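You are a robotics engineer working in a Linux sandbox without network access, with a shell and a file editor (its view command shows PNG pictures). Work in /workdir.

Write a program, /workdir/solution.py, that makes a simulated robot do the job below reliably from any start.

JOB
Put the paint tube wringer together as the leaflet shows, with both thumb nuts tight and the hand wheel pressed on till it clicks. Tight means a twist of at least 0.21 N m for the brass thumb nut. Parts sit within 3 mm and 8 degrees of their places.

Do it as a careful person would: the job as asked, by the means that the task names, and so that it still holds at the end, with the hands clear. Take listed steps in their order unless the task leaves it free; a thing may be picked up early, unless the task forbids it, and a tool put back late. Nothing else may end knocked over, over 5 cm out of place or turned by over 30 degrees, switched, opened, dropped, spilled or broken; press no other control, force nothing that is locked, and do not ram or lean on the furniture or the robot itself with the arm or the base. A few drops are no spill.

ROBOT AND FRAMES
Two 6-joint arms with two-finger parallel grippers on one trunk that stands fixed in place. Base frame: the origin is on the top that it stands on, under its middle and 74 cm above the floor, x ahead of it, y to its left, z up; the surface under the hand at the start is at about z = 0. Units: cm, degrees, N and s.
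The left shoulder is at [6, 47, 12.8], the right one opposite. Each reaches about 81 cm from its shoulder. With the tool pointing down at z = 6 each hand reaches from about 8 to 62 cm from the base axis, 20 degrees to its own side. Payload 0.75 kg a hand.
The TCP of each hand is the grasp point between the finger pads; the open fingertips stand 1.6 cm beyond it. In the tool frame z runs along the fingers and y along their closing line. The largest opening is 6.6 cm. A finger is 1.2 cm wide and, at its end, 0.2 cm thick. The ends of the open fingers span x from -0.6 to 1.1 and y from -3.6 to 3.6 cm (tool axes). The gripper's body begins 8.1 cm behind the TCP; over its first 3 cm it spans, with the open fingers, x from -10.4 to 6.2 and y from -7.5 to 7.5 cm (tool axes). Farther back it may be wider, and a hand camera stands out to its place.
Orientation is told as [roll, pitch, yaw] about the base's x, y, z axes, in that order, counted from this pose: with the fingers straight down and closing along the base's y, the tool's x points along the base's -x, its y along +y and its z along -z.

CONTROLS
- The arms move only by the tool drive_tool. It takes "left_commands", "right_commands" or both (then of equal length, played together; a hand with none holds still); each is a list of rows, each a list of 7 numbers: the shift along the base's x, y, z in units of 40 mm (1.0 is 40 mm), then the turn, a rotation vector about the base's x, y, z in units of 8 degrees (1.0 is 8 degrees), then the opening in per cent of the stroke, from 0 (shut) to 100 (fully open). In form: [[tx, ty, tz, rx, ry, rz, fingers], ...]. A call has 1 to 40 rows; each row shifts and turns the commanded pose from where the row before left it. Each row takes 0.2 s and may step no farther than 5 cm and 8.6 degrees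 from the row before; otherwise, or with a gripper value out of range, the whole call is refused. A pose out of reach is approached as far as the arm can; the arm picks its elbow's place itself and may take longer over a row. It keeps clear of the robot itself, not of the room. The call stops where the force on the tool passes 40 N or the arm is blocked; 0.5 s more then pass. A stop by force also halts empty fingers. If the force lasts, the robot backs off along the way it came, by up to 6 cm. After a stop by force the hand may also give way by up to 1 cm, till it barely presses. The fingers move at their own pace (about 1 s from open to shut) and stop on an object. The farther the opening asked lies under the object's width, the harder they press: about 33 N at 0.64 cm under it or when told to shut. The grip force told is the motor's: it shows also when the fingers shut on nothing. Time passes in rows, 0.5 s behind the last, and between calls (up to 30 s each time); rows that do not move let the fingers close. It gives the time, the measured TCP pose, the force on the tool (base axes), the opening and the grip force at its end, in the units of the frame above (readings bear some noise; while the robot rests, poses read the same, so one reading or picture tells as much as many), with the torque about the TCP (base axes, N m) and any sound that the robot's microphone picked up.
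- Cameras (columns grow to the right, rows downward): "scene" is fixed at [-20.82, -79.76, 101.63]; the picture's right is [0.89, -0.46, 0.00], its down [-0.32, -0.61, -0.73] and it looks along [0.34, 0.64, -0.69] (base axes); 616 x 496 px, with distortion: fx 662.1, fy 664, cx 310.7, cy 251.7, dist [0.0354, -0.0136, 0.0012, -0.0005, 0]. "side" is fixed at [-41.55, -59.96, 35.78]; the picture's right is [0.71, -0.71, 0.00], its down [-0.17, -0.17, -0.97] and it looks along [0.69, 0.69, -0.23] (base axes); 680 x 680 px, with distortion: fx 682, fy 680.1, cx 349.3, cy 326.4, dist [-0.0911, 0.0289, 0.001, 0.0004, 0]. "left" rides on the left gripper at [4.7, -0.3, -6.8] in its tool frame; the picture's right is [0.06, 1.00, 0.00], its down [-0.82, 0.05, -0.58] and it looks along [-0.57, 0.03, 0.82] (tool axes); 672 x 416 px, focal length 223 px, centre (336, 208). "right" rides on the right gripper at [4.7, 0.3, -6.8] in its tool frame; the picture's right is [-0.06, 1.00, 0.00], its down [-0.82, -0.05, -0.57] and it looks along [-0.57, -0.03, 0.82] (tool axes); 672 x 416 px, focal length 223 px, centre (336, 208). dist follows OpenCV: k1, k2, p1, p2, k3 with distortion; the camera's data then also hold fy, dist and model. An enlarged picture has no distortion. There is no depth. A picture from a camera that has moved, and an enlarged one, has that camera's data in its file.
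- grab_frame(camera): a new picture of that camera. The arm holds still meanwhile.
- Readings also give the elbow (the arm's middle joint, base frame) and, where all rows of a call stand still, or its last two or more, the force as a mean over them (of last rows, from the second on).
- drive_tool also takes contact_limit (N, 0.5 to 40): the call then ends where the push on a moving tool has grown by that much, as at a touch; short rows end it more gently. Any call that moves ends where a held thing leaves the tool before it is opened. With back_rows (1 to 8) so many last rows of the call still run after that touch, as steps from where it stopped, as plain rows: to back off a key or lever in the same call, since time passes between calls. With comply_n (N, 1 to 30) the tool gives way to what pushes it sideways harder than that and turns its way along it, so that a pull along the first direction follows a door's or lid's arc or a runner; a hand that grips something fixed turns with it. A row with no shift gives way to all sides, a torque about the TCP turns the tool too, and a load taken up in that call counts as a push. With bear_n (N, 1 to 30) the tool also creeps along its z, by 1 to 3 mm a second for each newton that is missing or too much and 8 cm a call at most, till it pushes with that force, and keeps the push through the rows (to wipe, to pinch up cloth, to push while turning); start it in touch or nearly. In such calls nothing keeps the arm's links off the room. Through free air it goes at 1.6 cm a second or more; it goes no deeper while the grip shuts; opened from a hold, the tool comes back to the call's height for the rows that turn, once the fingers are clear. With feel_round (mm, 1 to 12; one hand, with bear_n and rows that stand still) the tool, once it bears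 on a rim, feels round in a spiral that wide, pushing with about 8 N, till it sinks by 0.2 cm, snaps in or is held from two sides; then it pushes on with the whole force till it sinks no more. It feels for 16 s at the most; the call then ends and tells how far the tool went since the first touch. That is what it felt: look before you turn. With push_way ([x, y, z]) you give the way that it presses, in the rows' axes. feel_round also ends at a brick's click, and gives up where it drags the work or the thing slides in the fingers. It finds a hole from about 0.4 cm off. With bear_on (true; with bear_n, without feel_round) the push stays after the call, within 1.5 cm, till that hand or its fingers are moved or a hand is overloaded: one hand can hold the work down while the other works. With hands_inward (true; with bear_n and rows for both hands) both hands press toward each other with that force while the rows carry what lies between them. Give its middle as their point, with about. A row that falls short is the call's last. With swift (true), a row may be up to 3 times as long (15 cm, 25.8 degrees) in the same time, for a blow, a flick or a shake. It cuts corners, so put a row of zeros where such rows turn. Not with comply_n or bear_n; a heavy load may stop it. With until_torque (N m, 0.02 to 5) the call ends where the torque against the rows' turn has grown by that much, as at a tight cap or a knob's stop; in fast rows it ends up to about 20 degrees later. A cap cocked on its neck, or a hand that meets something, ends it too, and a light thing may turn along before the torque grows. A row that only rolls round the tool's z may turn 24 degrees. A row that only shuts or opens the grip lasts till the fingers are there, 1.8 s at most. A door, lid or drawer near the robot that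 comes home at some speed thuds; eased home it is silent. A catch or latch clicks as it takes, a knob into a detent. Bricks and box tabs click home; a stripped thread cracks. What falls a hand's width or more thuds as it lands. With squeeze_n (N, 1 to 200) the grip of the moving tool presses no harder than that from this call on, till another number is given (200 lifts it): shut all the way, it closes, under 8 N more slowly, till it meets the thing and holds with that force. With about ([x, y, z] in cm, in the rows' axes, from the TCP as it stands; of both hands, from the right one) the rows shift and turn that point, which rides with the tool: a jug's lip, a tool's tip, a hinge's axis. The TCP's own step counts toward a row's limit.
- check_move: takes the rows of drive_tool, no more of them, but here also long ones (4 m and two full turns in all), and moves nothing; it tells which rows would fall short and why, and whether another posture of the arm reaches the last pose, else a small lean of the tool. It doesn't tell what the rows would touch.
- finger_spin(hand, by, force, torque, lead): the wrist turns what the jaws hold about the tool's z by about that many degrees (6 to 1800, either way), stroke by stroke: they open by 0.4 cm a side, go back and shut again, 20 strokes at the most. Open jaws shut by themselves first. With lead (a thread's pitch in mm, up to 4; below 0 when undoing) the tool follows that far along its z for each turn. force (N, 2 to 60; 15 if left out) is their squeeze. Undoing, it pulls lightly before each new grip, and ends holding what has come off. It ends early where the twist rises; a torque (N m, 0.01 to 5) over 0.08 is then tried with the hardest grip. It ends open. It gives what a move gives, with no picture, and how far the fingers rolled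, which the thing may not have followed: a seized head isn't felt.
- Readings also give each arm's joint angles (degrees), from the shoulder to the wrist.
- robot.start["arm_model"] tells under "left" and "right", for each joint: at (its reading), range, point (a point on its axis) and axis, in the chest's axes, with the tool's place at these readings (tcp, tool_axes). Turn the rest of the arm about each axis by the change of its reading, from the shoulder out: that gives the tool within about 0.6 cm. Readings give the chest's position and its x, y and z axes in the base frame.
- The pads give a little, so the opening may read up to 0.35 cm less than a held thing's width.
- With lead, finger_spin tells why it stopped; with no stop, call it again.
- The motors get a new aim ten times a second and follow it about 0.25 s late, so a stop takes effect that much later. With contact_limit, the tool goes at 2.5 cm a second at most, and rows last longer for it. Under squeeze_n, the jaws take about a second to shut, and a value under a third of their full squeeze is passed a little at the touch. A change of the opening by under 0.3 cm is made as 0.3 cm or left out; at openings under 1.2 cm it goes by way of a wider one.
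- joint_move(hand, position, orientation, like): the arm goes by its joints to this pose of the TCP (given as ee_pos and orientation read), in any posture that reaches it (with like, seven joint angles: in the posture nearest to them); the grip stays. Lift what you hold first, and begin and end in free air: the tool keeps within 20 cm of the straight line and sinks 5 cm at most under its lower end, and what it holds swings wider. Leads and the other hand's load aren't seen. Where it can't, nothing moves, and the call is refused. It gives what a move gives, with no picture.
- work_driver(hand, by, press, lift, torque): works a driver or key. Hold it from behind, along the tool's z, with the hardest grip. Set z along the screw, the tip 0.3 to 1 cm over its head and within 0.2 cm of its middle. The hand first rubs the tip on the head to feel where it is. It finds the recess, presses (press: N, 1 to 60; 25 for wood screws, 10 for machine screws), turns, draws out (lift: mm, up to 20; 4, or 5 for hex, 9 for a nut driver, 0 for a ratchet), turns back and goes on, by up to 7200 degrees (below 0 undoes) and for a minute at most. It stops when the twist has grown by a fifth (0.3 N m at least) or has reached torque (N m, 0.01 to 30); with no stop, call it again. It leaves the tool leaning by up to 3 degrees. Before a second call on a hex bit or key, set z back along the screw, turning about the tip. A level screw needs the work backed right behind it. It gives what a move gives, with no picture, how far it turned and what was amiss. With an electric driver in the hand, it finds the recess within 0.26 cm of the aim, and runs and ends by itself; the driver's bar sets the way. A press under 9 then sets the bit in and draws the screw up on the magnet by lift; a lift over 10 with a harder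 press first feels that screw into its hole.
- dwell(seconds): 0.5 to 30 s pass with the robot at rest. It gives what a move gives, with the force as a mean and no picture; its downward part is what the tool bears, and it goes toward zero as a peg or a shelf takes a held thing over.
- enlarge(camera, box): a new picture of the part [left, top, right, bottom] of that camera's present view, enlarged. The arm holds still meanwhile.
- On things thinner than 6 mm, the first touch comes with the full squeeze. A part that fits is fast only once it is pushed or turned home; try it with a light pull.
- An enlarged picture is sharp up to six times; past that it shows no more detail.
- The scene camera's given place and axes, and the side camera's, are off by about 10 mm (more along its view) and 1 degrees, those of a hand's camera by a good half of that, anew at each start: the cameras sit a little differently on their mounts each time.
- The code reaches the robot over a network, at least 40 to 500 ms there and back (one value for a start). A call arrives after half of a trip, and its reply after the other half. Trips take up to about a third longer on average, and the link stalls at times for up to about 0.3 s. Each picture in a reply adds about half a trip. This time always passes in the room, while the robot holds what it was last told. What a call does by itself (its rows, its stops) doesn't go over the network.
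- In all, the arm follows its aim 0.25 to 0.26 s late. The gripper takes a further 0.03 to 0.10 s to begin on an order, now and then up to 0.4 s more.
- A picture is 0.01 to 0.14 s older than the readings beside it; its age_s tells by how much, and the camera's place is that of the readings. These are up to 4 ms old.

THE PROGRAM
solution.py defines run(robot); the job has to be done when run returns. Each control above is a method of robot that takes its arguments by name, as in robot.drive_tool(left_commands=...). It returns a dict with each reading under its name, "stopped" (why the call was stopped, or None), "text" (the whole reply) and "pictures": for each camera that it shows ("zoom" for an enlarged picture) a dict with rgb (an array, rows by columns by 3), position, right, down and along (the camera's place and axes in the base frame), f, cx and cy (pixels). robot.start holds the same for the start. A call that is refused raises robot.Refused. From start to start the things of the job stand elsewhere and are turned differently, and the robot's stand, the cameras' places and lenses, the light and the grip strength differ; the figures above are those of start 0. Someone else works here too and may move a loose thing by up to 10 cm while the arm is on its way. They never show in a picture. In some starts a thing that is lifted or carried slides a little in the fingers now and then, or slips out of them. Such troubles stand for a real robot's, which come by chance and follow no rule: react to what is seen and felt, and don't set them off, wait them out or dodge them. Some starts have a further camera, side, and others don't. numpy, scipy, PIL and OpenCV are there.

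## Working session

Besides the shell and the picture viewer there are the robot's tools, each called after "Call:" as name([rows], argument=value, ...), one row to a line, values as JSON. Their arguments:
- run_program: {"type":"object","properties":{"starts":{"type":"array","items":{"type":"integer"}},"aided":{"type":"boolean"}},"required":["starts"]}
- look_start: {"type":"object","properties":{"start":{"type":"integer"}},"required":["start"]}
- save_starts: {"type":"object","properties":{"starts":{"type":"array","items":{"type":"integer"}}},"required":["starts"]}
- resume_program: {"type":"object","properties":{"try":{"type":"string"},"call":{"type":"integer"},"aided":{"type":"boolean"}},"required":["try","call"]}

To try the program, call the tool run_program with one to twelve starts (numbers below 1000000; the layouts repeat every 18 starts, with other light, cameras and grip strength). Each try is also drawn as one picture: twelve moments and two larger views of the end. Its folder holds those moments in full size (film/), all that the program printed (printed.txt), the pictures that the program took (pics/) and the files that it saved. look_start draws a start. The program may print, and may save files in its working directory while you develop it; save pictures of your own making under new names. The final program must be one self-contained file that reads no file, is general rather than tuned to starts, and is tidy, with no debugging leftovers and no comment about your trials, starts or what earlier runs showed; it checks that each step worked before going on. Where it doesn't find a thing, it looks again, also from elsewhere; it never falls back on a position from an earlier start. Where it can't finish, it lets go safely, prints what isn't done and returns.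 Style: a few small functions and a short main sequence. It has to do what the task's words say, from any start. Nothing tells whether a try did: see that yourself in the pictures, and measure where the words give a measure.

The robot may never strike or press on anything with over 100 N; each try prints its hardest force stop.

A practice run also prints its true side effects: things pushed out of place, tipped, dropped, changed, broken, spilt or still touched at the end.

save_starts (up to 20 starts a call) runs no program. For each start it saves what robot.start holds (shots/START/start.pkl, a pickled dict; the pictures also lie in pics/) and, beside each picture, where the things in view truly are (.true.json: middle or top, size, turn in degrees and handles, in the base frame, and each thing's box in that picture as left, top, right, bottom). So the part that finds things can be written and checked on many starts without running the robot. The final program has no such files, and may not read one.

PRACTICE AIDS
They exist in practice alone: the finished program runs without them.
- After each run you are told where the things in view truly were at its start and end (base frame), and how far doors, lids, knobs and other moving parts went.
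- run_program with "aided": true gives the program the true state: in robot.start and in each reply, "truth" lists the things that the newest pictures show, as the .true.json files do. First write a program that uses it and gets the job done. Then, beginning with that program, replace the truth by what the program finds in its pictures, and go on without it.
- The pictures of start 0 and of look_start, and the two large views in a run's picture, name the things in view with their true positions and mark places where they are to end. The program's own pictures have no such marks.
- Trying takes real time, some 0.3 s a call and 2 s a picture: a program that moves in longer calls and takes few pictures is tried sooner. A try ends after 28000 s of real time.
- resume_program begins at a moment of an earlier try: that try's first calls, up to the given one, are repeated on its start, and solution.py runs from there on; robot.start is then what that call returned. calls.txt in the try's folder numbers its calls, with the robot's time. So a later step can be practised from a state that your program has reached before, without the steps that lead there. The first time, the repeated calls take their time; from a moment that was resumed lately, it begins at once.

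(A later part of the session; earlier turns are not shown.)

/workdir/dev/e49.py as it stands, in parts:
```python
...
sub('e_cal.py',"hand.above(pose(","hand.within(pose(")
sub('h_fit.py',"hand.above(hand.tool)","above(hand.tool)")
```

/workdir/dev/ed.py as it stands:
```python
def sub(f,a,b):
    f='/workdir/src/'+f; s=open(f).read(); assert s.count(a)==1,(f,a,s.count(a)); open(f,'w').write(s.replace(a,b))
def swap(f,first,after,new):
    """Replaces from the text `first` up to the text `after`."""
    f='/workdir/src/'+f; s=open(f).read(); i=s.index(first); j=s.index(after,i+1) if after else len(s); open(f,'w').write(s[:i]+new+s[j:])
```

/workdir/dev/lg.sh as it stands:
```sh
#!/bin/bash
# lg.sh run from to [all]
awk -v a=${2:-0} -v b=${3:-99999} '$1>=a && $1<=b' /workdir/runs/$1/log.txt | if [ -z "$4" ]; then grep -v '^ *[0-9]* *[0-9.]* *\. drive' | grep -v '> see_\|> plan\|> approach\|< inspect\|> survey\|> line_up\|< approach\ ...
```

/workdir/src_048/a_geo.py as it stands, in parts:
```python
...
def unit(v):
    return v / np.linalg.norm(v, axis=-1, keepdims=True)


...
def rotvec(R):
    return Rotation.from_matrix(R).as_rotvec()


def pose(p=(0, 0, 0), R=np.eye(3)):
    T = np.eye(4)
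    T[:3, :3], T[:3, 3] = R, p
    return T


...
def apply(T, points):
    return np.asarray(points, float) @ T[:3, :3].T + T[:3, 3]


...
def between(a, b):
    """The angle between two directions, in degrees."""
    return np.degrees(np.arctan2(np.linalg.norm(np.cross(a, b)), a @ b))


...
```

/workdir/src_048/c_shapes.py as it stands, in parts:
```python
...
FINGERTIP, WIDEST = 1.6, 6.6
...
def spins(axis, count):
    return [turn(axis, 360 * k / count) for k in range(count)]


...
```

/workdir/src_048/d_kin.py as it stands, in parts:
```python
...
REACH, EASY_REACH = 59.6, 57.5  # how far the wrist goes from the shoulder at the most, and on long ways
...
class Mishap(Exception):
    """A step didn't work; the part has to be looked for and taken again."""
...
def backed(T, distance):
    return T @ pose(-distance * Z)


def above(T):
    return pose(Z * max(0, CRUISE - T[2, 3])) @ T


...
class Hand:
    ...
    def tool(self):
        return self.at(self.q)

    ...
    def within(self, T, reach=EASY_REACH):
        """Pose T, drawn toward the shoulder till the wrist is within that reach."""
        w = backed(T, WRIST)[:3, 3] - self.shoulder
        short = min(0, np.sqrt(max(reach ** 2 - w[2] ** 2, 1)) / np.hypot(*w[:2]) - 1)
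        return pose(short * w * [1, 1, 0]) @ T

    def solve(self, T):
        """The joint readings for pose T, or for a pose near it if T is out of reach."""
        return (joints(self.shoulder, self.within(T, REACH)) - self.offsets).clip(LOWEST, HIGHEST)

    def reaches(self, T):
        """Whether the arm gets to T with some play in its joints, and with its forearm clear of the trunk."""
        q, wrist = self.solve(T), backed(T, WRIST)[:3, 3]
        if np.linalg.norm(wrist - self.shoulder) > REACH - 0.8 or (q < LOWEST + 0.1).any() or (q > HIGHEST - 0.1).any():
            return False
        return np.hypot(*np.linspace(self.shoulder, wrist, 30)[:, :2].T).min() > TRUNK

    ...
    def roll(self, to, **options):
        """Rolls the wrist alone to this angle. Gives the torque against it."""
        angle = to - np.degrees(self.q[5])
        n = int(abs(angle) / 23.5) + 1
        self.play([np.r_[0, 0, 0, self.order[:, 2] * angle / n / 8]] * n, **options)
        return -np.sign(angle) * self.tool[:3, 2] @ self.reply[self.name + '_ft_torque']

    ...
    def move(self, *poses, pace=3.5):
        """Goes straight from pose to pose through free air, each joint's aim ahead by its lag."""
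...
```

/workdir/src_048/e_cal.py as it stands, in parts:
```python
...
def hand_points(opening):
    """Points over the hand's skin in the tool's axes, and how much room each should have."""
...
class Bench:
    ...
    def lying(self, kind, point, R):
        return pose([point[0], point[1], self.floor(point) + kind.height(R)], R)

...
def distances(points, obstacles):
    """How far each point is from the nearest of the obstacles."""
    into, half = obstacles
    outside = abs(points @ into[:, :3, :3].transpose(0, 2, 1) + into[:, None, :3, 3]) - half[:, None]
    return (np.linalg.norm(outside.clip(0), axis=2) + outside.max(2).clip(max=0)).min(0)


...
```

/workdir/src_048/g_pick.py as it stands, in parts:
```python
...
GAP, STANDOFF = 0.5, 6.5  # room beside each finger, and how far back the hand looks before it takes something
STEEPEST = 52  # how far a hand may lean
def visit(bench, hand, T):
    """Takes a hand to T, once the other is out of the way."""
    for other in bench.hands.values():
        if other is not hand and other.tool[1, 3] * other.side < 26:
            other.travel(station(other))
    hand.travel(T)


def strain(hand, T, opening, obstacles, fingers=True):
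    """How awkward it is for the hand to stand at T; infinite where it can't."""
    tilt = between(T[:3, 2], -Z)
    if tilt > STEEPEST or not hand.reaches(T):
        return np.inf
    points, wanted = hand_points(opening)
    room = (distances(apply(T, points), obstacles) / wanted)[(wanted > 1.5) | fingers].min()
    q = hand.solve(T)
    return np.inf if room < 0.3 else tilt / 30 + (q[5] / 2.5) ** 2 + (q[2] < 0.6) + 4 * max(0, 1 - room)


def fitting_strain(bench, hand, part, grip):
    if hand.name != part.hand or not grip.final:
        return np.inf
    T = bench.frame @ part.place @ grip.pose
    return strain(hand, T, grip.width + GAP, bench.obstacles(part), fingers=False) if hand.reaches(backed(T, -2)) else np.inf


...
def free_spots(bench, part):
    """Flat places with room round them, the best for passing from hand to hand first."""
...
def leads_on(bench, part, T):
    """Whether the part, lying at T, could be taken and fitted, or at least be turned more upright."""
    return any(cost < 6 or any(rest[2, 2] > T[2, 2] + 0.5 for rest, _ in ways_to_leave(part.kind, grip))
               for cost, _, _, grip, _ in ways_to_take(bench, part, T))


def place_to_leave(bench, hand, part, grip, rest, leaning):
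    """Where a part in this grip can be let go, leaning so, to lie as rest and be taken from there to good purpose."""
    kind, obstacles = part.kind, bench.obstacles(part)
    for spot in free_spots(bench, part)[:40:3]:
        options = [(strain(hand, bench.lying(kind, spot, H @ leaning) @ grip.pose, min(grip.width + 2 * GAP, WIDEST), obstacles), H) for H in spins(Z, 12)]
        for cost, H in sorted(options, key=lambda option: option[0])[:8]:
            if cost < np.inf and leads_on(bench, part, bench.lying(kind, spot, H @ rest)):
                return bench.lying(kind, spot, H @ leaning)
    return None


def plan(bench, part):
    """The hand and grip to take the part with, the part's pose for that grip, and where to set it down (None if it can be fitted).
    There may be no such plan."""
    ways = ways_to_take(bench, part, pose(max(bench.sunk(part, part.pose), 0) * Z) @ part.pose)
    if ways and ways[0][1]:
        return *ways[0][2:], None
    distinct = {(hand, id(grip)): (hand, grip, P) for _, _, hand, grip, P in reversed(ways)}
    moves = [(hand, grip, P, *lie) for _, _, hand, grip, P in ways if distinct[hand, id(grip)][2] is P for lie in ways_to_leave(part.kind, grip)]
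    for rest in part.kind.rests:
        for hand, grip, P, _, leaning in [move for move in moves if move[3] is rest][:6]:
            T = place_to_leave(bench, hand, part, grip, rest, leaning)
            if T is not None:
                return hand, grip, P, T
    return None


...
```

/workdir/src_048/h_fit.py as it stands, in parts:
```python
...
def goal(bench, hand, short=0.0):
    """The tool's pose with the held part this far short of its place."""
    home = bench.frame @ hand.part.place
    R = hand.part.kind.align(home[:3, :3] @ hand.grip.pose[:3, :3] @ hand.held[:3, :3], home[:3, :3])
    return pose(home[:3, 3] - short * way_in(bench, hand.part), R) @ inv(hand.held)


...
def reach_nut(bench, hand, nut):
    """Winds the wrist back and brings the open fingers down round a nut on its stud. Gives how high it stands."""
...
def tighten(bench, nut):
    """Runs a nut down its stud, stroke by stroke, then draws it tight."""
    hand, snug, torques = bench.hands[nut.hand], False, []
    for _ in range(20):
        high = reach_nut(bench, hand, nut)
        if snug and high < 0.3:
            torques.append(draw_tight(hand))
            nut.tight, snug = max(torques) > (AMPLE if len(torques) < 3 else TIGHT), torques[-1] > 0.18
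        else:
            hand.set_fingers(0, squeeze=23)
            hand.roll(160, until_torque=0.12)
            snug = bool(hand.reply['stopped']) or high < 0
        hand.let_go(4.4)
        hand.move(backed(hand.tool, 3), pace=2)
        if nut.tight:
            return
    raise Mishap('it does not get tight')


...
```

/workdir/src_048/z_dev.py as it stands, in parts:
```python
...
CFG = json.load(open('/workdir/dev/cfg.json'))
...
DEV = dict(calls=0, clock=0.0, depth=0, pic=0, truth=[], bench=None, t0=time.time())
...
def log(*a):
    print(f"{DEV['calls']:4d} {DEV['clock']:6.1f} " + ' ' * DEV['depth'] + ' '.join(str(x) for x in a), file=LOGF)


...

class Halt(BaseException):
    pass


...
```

```bash
cd /workdir && dev/lg.sh 048_start130 218 250 | cut -c1-200;  dev/lg.sh 048_start140 160 182 | cut -c1-200; dev/lg.sh 048_start129 240 262 | cut -c1-200
```

```text
 218 654.6 nudge [ 0.05 -0.09 0. 0.08 -0.08 0. ] -> [ 0.02 0.07 -0. 0.02 0.06 -0. ] 4 calls
 218 654.6 > creep_in left
 219 659.3 bear 5 [-0.02 -0.06 2.33] [-0.1 0.2 0. ] -> [-0.06 0.03 -0.12] [-0.7 -0.4 0.1] F [1.79, -2.65, 6.06] HEARD 
 219 659.3 < creep_in True cpu 0.0
 221 663.4 > check left bridge plate grip(w4.6 z[ 0. 0. -1.] p[0. 0. 1.2] True)
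 222 663.4 see FRAME 0.43 [28.95 9.44 -0.02] rot [-0.1 -0.1 0.6] #118
 222 663.4 see BRIDGED 0.81 [28.92 9.42 -0.08] rot [-0.6 -0.3 0.7] #119
 223 663.4 see PLATE 0.81 [30.81 9.58 10.92] rot [2.3 0.2 0.2] #120
 223 663.4 < check True cpu 1.8
 223 663.4 CHECKPOINT before thumb nut real 1931 cpu 268
 223 663.4 > fetch thumb nut
 223 663.4 < plan (right,grip(w2.77 z[ 0. -0.26 -0.97] p[0. 0.27 1.21] False),[29.49 -1.51 1.34],[12. 4. 0.7]) cpu 2.1
 225 677.8 > inspect right thumb nut [29.49 -1.51 1.24]
 226 677.8 see NUT 0.85 [29.65 -1.32 1.45] rot [-0.1 0.1 -1.6] #121 up [-0. -0. 1.] OK [0.85 0.27 0.44 0.85]
 226 677.8 > grasp right thumb nut grip(w2.77 z[ 0. -0.26 -0.97] p[0. 0.27 1.21] False) [29.65 -1.32 1.45]
 228 681.2 see NUT 0.03 [29.76 -0.48 1.55] rot [ -0.5 0.4 135.7] #122
 228 681.2 ! grasp it has moved
 228 681.2 ! fetch it has moved
 228 681.2 CHECKPOINT mishap thumb nut real 1954 cpu 271
 228 681.2 > recover thumb nut
 232 689.0 CHECKPOINT before thumb nut real 1962 cpu 271
 232 689.0 > fetch thumb nut
 232 689.0 < plan (right,grip(w2.77 z[ 0. -0.26 -0.97] p[0. 0.27 1.21] False),[29.65 -1.32 1.45],[12. 4. 0.7]) cpu 3.0
 233 697.0 > inspect right thumb nut [29.65 -1.32 1.45]
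 234 697.0 see NUT 0.25 [31.33 0.16 1.96] rot [ 1.2 -69.1 -145.3] #123 up [0.13 0.76 0.64] no [0.1 0.16 0.06 0.1 0.09 0.18 0.25 0.1 ]
 234 697.0 > inspect right thumb nut [29.65 -1.32 1.45] 4
 235 697.0 see NUT 0.21 [29.93 1.31 1.87] rot [ 1.4 -80.5 -160.7] #124 up [-0.01 0.8 0.6 ] no [0.01 0.2 0.01 0.01 0.01 0.21]
 238 709.4 > inspect left thumb nut [48.39 5.13 1.62]
 239 709.4 see NUT 0.46 [48.12 4.52 1.69] rot [45.1 45.3 81.5] #125 up [-0. 0.85 0.53] no [0.21 0.36 0.22 0.23 0.21 0.46]
 239 709.4 > inspect left thumb nut [47.95 2.89 1.32]
 240 709.4 see NUT 0.38 [47.98 2.96 2.01] rot [45.9 44.6 82.6] #126 up [0.02 0.85 0.53] no [0.22 0.21 0.19 0.22 0.25 0.38]
 240 709.4 > inspect left thumb nut [42.41 7.08 1.82]
 241 709.4 see NUT 0.18 [42.41 7.33 1.86] rot [24.9 -6.7 5.5] #127 up [0.13 0.41 0.9 ] no [0.14 0. 0. 0.14 0.18 0. ]
 243 726.1 > inspect right thumb nut [47.87 -0.52 0.92]
 244 726.1 see NUT 0.50 [47.24 -1.05 1.94] rot [44.8 48.3 77.2] #128 up [-0.06 0.87 0.49] no [0. 0.28 0. 0. 0.26 0.5 ]
 246 736.2 > inspect right thumb nut [24.07 -3.49 0.71]
 247 736.2 see NUT 0.80 [24.18 -3.92 1.28] rot [-0.9 -0.2 -0.6] #129 up [ 0. -0.02 1. ] OK [0.8 0.44 0.46]
 247 736.2 < survey None cpu 23.5
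 247 736.2 < plan (left,grip(w2.77 z[ 0. 0. -1.] p[0. 0. 1.25] True),[24.18 -3.92 1.33],None) cpu 1.7
 248 751.6 > inspect left thumb nut [24.18 -3.92 1.28]
 249 751.6 see NUT 0.70 [24.49 -3.8 1.4 ] rot [0.6 0.3 0.2] #130 up [-0. 0.01 1. ] OK [0.7 0.29 0.38 0.7 0.71 0.71 0.71 0.71]
 249 751.6 > grasp left thumb nut grip(w2.77 z[ 0. 0. -1.] p[0. 0. 1.25] True) [24.49 -3.8 1.4 ]
 160 488.2 > check left red pressure block grip(w1.75 z[ 0.26 0. -0.97] p[-0.38 0. 1.4 ] True)
 161 488.2 see FRAME 0.84 [28.59 8.69 0.02] rot [-0.1 -0. 0.7] #88
 161 488.2 see BRIDGED 0.59 [28.59 8.68 0.04] rot [-0.2 0.2 1. ] #89
 162 488.2 see BLOCK 0.78 [30.64 4.25 9.6 ] rot [-0. -1.3 1. ] #90
 162 488.2 < check True cpu 2.4
 162 488.2 CHECKPOINT before red pressure block real 1673 cpu 244
 162 488.2 > fetch red pressure block
 162 488.2 < plan (right,grip(w2.1 z[ 0. 0. -1.] p[0. 0. 1.2] False),[ 25.16 -25.57 0.71],[12. 0. 0.7]) cpu 0.5
 164 501.8 > inspect right red pressure block [ 25.16 -25.57 0.56]
 165 501.8 see BLOCK 0.80 [ 25.26 -25.74 0.65] rot [ 0.5 -0. -12.3] #91 up [-0. 0.01 1. ] OK [0.8 0.3 0.35 0.8 ]
 165 501.8 > grasp right red pressure block grip(w2.1 z[ 0. 0. -1.] p[0. 0. 1.2] False) [ 25.26 -25.74 0.65]
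 167 506.0 see BLOCK 0.02 [ 25.96 -25.4 0.71] rot [ 0.1 -0.6 167.6] #92
 167 506.0 ! grasp it has moved
 167 506.0 ! fetch it has moved
 167 506.0 CHECKPOINT mishap red pressure block real 1700 cpu 247
 167 506.0 > recover red pressure block
 171 513.0 CHECKPOINT before red pressure block real 1708 cpu 247
 171 513.0 > fetch red pressure block
 171 513.0 < plan (right,grip(w2.1 z[ 0. 0. -1.] p[0. 0. 1.2] False),[ 25.26 -25.74 0.7 ],[12. 0. 0.7]) cpu 0.6
 172 516.7 > inspect right red pressure block [ 25.26 -25.74 0.65]
 173 516.7 see BLOCK 0.00 [ 25.28 -25.74 0.67] rot [ 0.1 -0.1 0.7] #93 up [0. 0. 1.] no [0. 0. 0. 0. 0. 0. 0. 0.]
 173 516.7 > inspect right red pressure block [ 25.26 -25.74 0.65] 4
 174 516.7 see BLOCK 0.00 [ 25.3 -25.72 0.67] rot [-0. -0.1 -0.8] #94 up [ 0. -0. 1.] no [0. 0. 0. 0. 0. 0.]
 180 538.0 > inspect right red pressure block [ 17.54 -27.11 0.46]
 181 538.0 see BLOCK 0.74 [ 17.61 -27.11 0.54] rot [ 0.4 -0.7 165.4] #95 up [ 0.01 -0.01 1. ] OK [0.74 0.37 0.57 0.74 0.66 0.57]
 181 538.0 < survey None cpu 18.0
 181 538.0 < plan (right,grip(w2.1 z[ 0. 0. -1.] p[0. 0. 1.2] False),[ 17.61 -27.11 0.71],[12. 0. 0.7]) cpu 0.5
 182 553.6 > inspect right red pressure block [ 17.61 -27.11 0.54]
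 240 689.2 see PLATE 0.79 [34.05 23.86 1.76] rot [0.1 0.5 0.3] #123 up [-0.01 0. 1. ] OK [0.78 0.11 0.39 0.79]
 240 689.2 > grasp left bridge plate grip(w4.6 z[ 0. 0. -1.] p[0. 0. 1.2] True) [34.05 23.86 1.76]
 242 693.2 see PLATE 0.83 [34.03 23.84 1.75] rot [0.2 0.4 0.3] #124
 244 696.0 nudge [ 0.15 -0.44 -0. ] -> [-0.12 -0.04 0. ] 2 calls
 247 700.9 ! fetch it left the fingers
 247 700.9 CHECKPOINT mishap bridge plate real 2126 cpu 322
 247 700.9 > recover bridge plate
 252 711.1 > check left bridge plate grip(w4.6 z[ 0. 0. -1.] p[0. 0. 0.7] True)
 253 711.1 see FRAME 0.78 [23.78 3.5 -0. ] rot [-0.2 0.1 -0.1] #125
 253 711.1 see BRIDGED 0.59 [23.76 3.5 -0.09] rot [-1.1 0.9 0.4] #126
 253 711.1 < see_frame None cpu 2.1
 254 711.1 see PLATE 0.41 [25.72 3.52 11.87] rot [1.3 1.4 0.7] #127
 254 711.1 < check False cpu 2.8
 255 721.6 > check left bridge plate grip(w4.6 z[ 0. 0. -1.] p[0. 0. 0.7] True)
 256 721.6 see FRAME 0.83 [23.8 3.64 -0.04] rot [ 0.3 0. -0.1] #128
 256 721.6 see BRIDGED 0.60 [23.79 3.63 -0.07] rot [ 0.3 0.1 -0.2] #129
 257 721.6 see PLATE 0.32 [26.27 3.47 10.64] rot [-4.9 -1. -1.5] #130
 257 721.6 < check False cpu 2.7
 257 721.6 < recover None cpu 5.5
 257 721.6 CHECKPOINT before bridge plate real 2164 cpu 328
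 257 721.6 > fetch bridge plate
 259 732.8 > inspect left bridge plate [33.87 23.89 1.71]
 260 732.8 see PLATE 0.84 [34.04 23.76 1.73] rot [-0.2 0. 0.8] #131 up [-0. -0. 1.] OK [0.84 0.16 0.52]
 260 732.8 < survey None cpu 13.2
 260 732.8 < plan (left,grip(w4.6 z[ 0. 0. -1.] p[0. 0. 1.2] True),[34.04 23.76 1.73],None) cpu 0.1
 261 750.2 > inspect left bridge plate [34.04 23.76 1.73]
 262 750.2 see PLATE 0.78 [33.79 23.8 1.76] rot [0.2 0.4 0.5] #132 up [-0.01 0. 1. ] OK [0.78 0.15 0.39 0.78]
 262 750.2 > grasp left bridge plate grip(w4.6 z[ 0. 0. -1.] p[0. 0. 1.2] True) [33.79 23.8 1.76]
```

```bash
cd /workdir/dev && cp /tmp/new.txt /tmp/old.txt && cat > e50.py <<'E'
from ed import *
swap('g_pick.py','def strain(','def fitting_strain','''def strain(hand, T, opening, obstacles, fingers=True):
    """How awkward it is for the hand to come to T and stand there; infinite where it can't."""
    tilt = between(T[:3, 2], -Z)
    if tilt > STEEPEST or not hand.reaches(T):
        return np.inf
    points, wanted = hand_points(opening)
    q, back, room = hand.solve(T), hand.within(backed(T, STANDOFF), REACH), 1.0
    for P in (T, back, (back + hand.within(above(back))) / 2):
        room = min(room, (distances(apply(P, points), obstacles) / wanted)[(wanted > 1.5) | fingers].min())
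        if room < 0.3:
            return np.inf
    return tilt / 30 + (q[5] / 2.5) ** 2 + (q[2] < 0.6) + 4 * (1 - room)


''')
swap('g_pick.py',"    for spot in free_spots(bench, part)[:40:3]:","def plan(",'''    options = [(strain(hand, bench.lying(kind, spot, H @ leaning) @ grip.pose, min(grip.width + 2 * GAP, WIDEST), obstacles) + 0.3 * n, spot, H)
               for n, spot in enumerate(free_spots(bench, part)[:40:3]) for H in spins(Z, 12)]
    for cost, spot, H in sorted(options, key=lambda option: option[0])[:80]:
        if cost < np.inf and leads_on(bench, part, bench.lying(kind, spot, H @ rest)):
            return bench.lying(kind, spot, H @ leaning)
    return None


''')
sub('h_fit.py','''    for _ in range(20):
        high = reach_nut(bench, hand, nut)''','''    for n in range(20):
        high = reach_nut(bench, hand, nut)''')
sub('h_fit.py','''            hand.roll(160, until_torque=0.12)
''','''            hand.roll(160, until_torque=0.12, **({'bear_n': 3} if n < 2 else {}))  # pressed down till its thread has caught
''')
E
PYTHONPATH=. python3 e50.py && time python3 q1.py > /tmp/new.txt; python3 - <<'E'
for a,b in zip(open('/tmp/old.txt'),open('/tmp/new.txt')):
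    for x,y in zip(a.strip().split(' | '),b.strip().split(' | ')):
        if x!=y: print(a[:2],x,' => ',y)
E
```

```text
 2 bl l45>[10.  6.] l30 !hand 4 lim 121 at [10.  6.]  =>  bl l45>[10.  6.] l0
 2 nu l0 !pole 6 hand 1 at [ 7. -8.]  =>  nu r15>[12. -6.] l0
 2 nu r0>[12. -6.] l0 !hand 5 at [12. -6.]  =>  nu r0>[12. -6.] l0
 3 nu r15>[12. -6.] l0 !hand 5 at [12. -6.]  =>  nu r15>[12. -6.] l0
 3 nu r0>[12. -6.] l0 !hand 5 at [12. -6.]  =>  nu r0>[12. -6.] l0
 3 be l15>[ 10. -10.] l15 !hand 2 at [ 10. -10.]  =>  be l15>[ 8. 12.] l15 !hand 4 at [ 8. 12.]
 5 nu r0>[12. -6.] l0 !hand 5 at [12. -6.]  =>  nu r0>[12. -6.] l0
 6 nu r15>[12. -6.] l0 !hand 5 at [12. -6.]  =>  nu r15>[12. -6.] l0
 6 nu r0>[12. -6.] l0 !hand 5 at [12. -6.]  =>  nu r0>[12. -6.] l0
 8 nu r0>[12. -6.] l0 !hand 5 at [12. -6.]  =>  nu r0>[12. -6.] l0
 8 be r15>[ 10. -10.] l15 !hand 3 at [ 10. -10.]  =>  be r15>[10. -6.] l15 !hand 4 at [10. -6.]
 8 wh r14  =>  wh r14 !hand 5 at [ 37. -28.]
13 nu r0>[12. -6.] l0 !hand 5 at [12. -6.]  =>  nu r0>[12. -6.] l0
13 be r0>[ 10. -10.] l15 !hand 3 at [ 10. -10.]  =>  be r0>[ 10. -10.] l15 !hand 5 at [ 10. -10.]
15 nu r0>[12. -6.] l0 !hand 5 at [12. -6.]  =>  nu r0>[12. -6.] l0
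15 nu r0>[12. -6.] l0 !hand 5 at [12. -6.]  =>  nu r0>[12. -6.] l0
15 be r0>[ 10. -10.] l15 !hand 3 at [ 10. -10.]  =>  be r0>[ 10. -10.] l15 !hand 5 at [ 10. -10.]
15 wh r45 !lim 121 at [ 33. -19.]  =>  wh r45
16 nu r0>[12. -6.] l0 !hand 5 at [12. -6.]  =>  nu r0>[12. -6.] l0
16 nu r0>[12. -6.] l0 !hand 5 at [12. -6.]  =>  nu r0>[12. -6.] l0
16 be l15>[ 10. -10.] l15 !hand 2 at [ 10. -10.]  =>  be l15>[ 8. 12.] l15 !hand 4 at [ 8. 12.]
17 wh r45 !lim 121 at [ 42. -17.]  =>  wh r45
real	2m30.499s
user	4m50.336s
sys	0m0.449s
```

```bash
cd /workdir/dev && cat > e51.py <<'E'
from ed import *
sub('z_dev.py','''class Halt(BaseException):''','''_line_up = line_up
def line_up(bench, hand):
    part, k = hand.part, bench.parts.index(hand.part)
    if CFG.get('drop'):
        if 'rng' not in DEV:
            DEV['rng'] = np.random.default_rng(int(abs(np.sum(hand.robot.start['pictures']['scene']['position'])) * 100))
            DEV['todrop'] = set(DEV['rng'].permutation(11)[:CFG['drop']].tolist())
        if k in DEV['todrop']:
            DEV['todrop'].remove(k)
            a, b = hand.tool[:3, 3], (bench.frame @ part.place)[:3, 3]
            t = DEV['rng'].uniform(0.05, 0.8); p = a + t * (b - a); p[2] = DEV['rng'].uniform(12, 19) if t < 0.3 else 19
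            way = unit((b - a) * [1, 1, 0]); R = Rotation.from_rotvec(t * rotvec(goal(bench, hand)[:3, :3] @ hand.tool[:3, :3].T)).as_matrix() @ hand.tool[:3, :3]
            visit(bench, hand, hand.within(pose(p - 2 * way, R)))
            hand.part = None; hand.opening = WIDEST
            hand.move(pose(3 * way) @ hand.tool)
            log('DROPPED', part.name, p)
            raise Mishap('let fall on purpose')
    _line_up(bench, hand)


class Halt(BaseException):''')
E
PYTHONPATH=. python3 e51.py && cd .. && cp -r src src_049 && python3 dev/mk.py real=5700 drop=3
```

```text
(no output)
```

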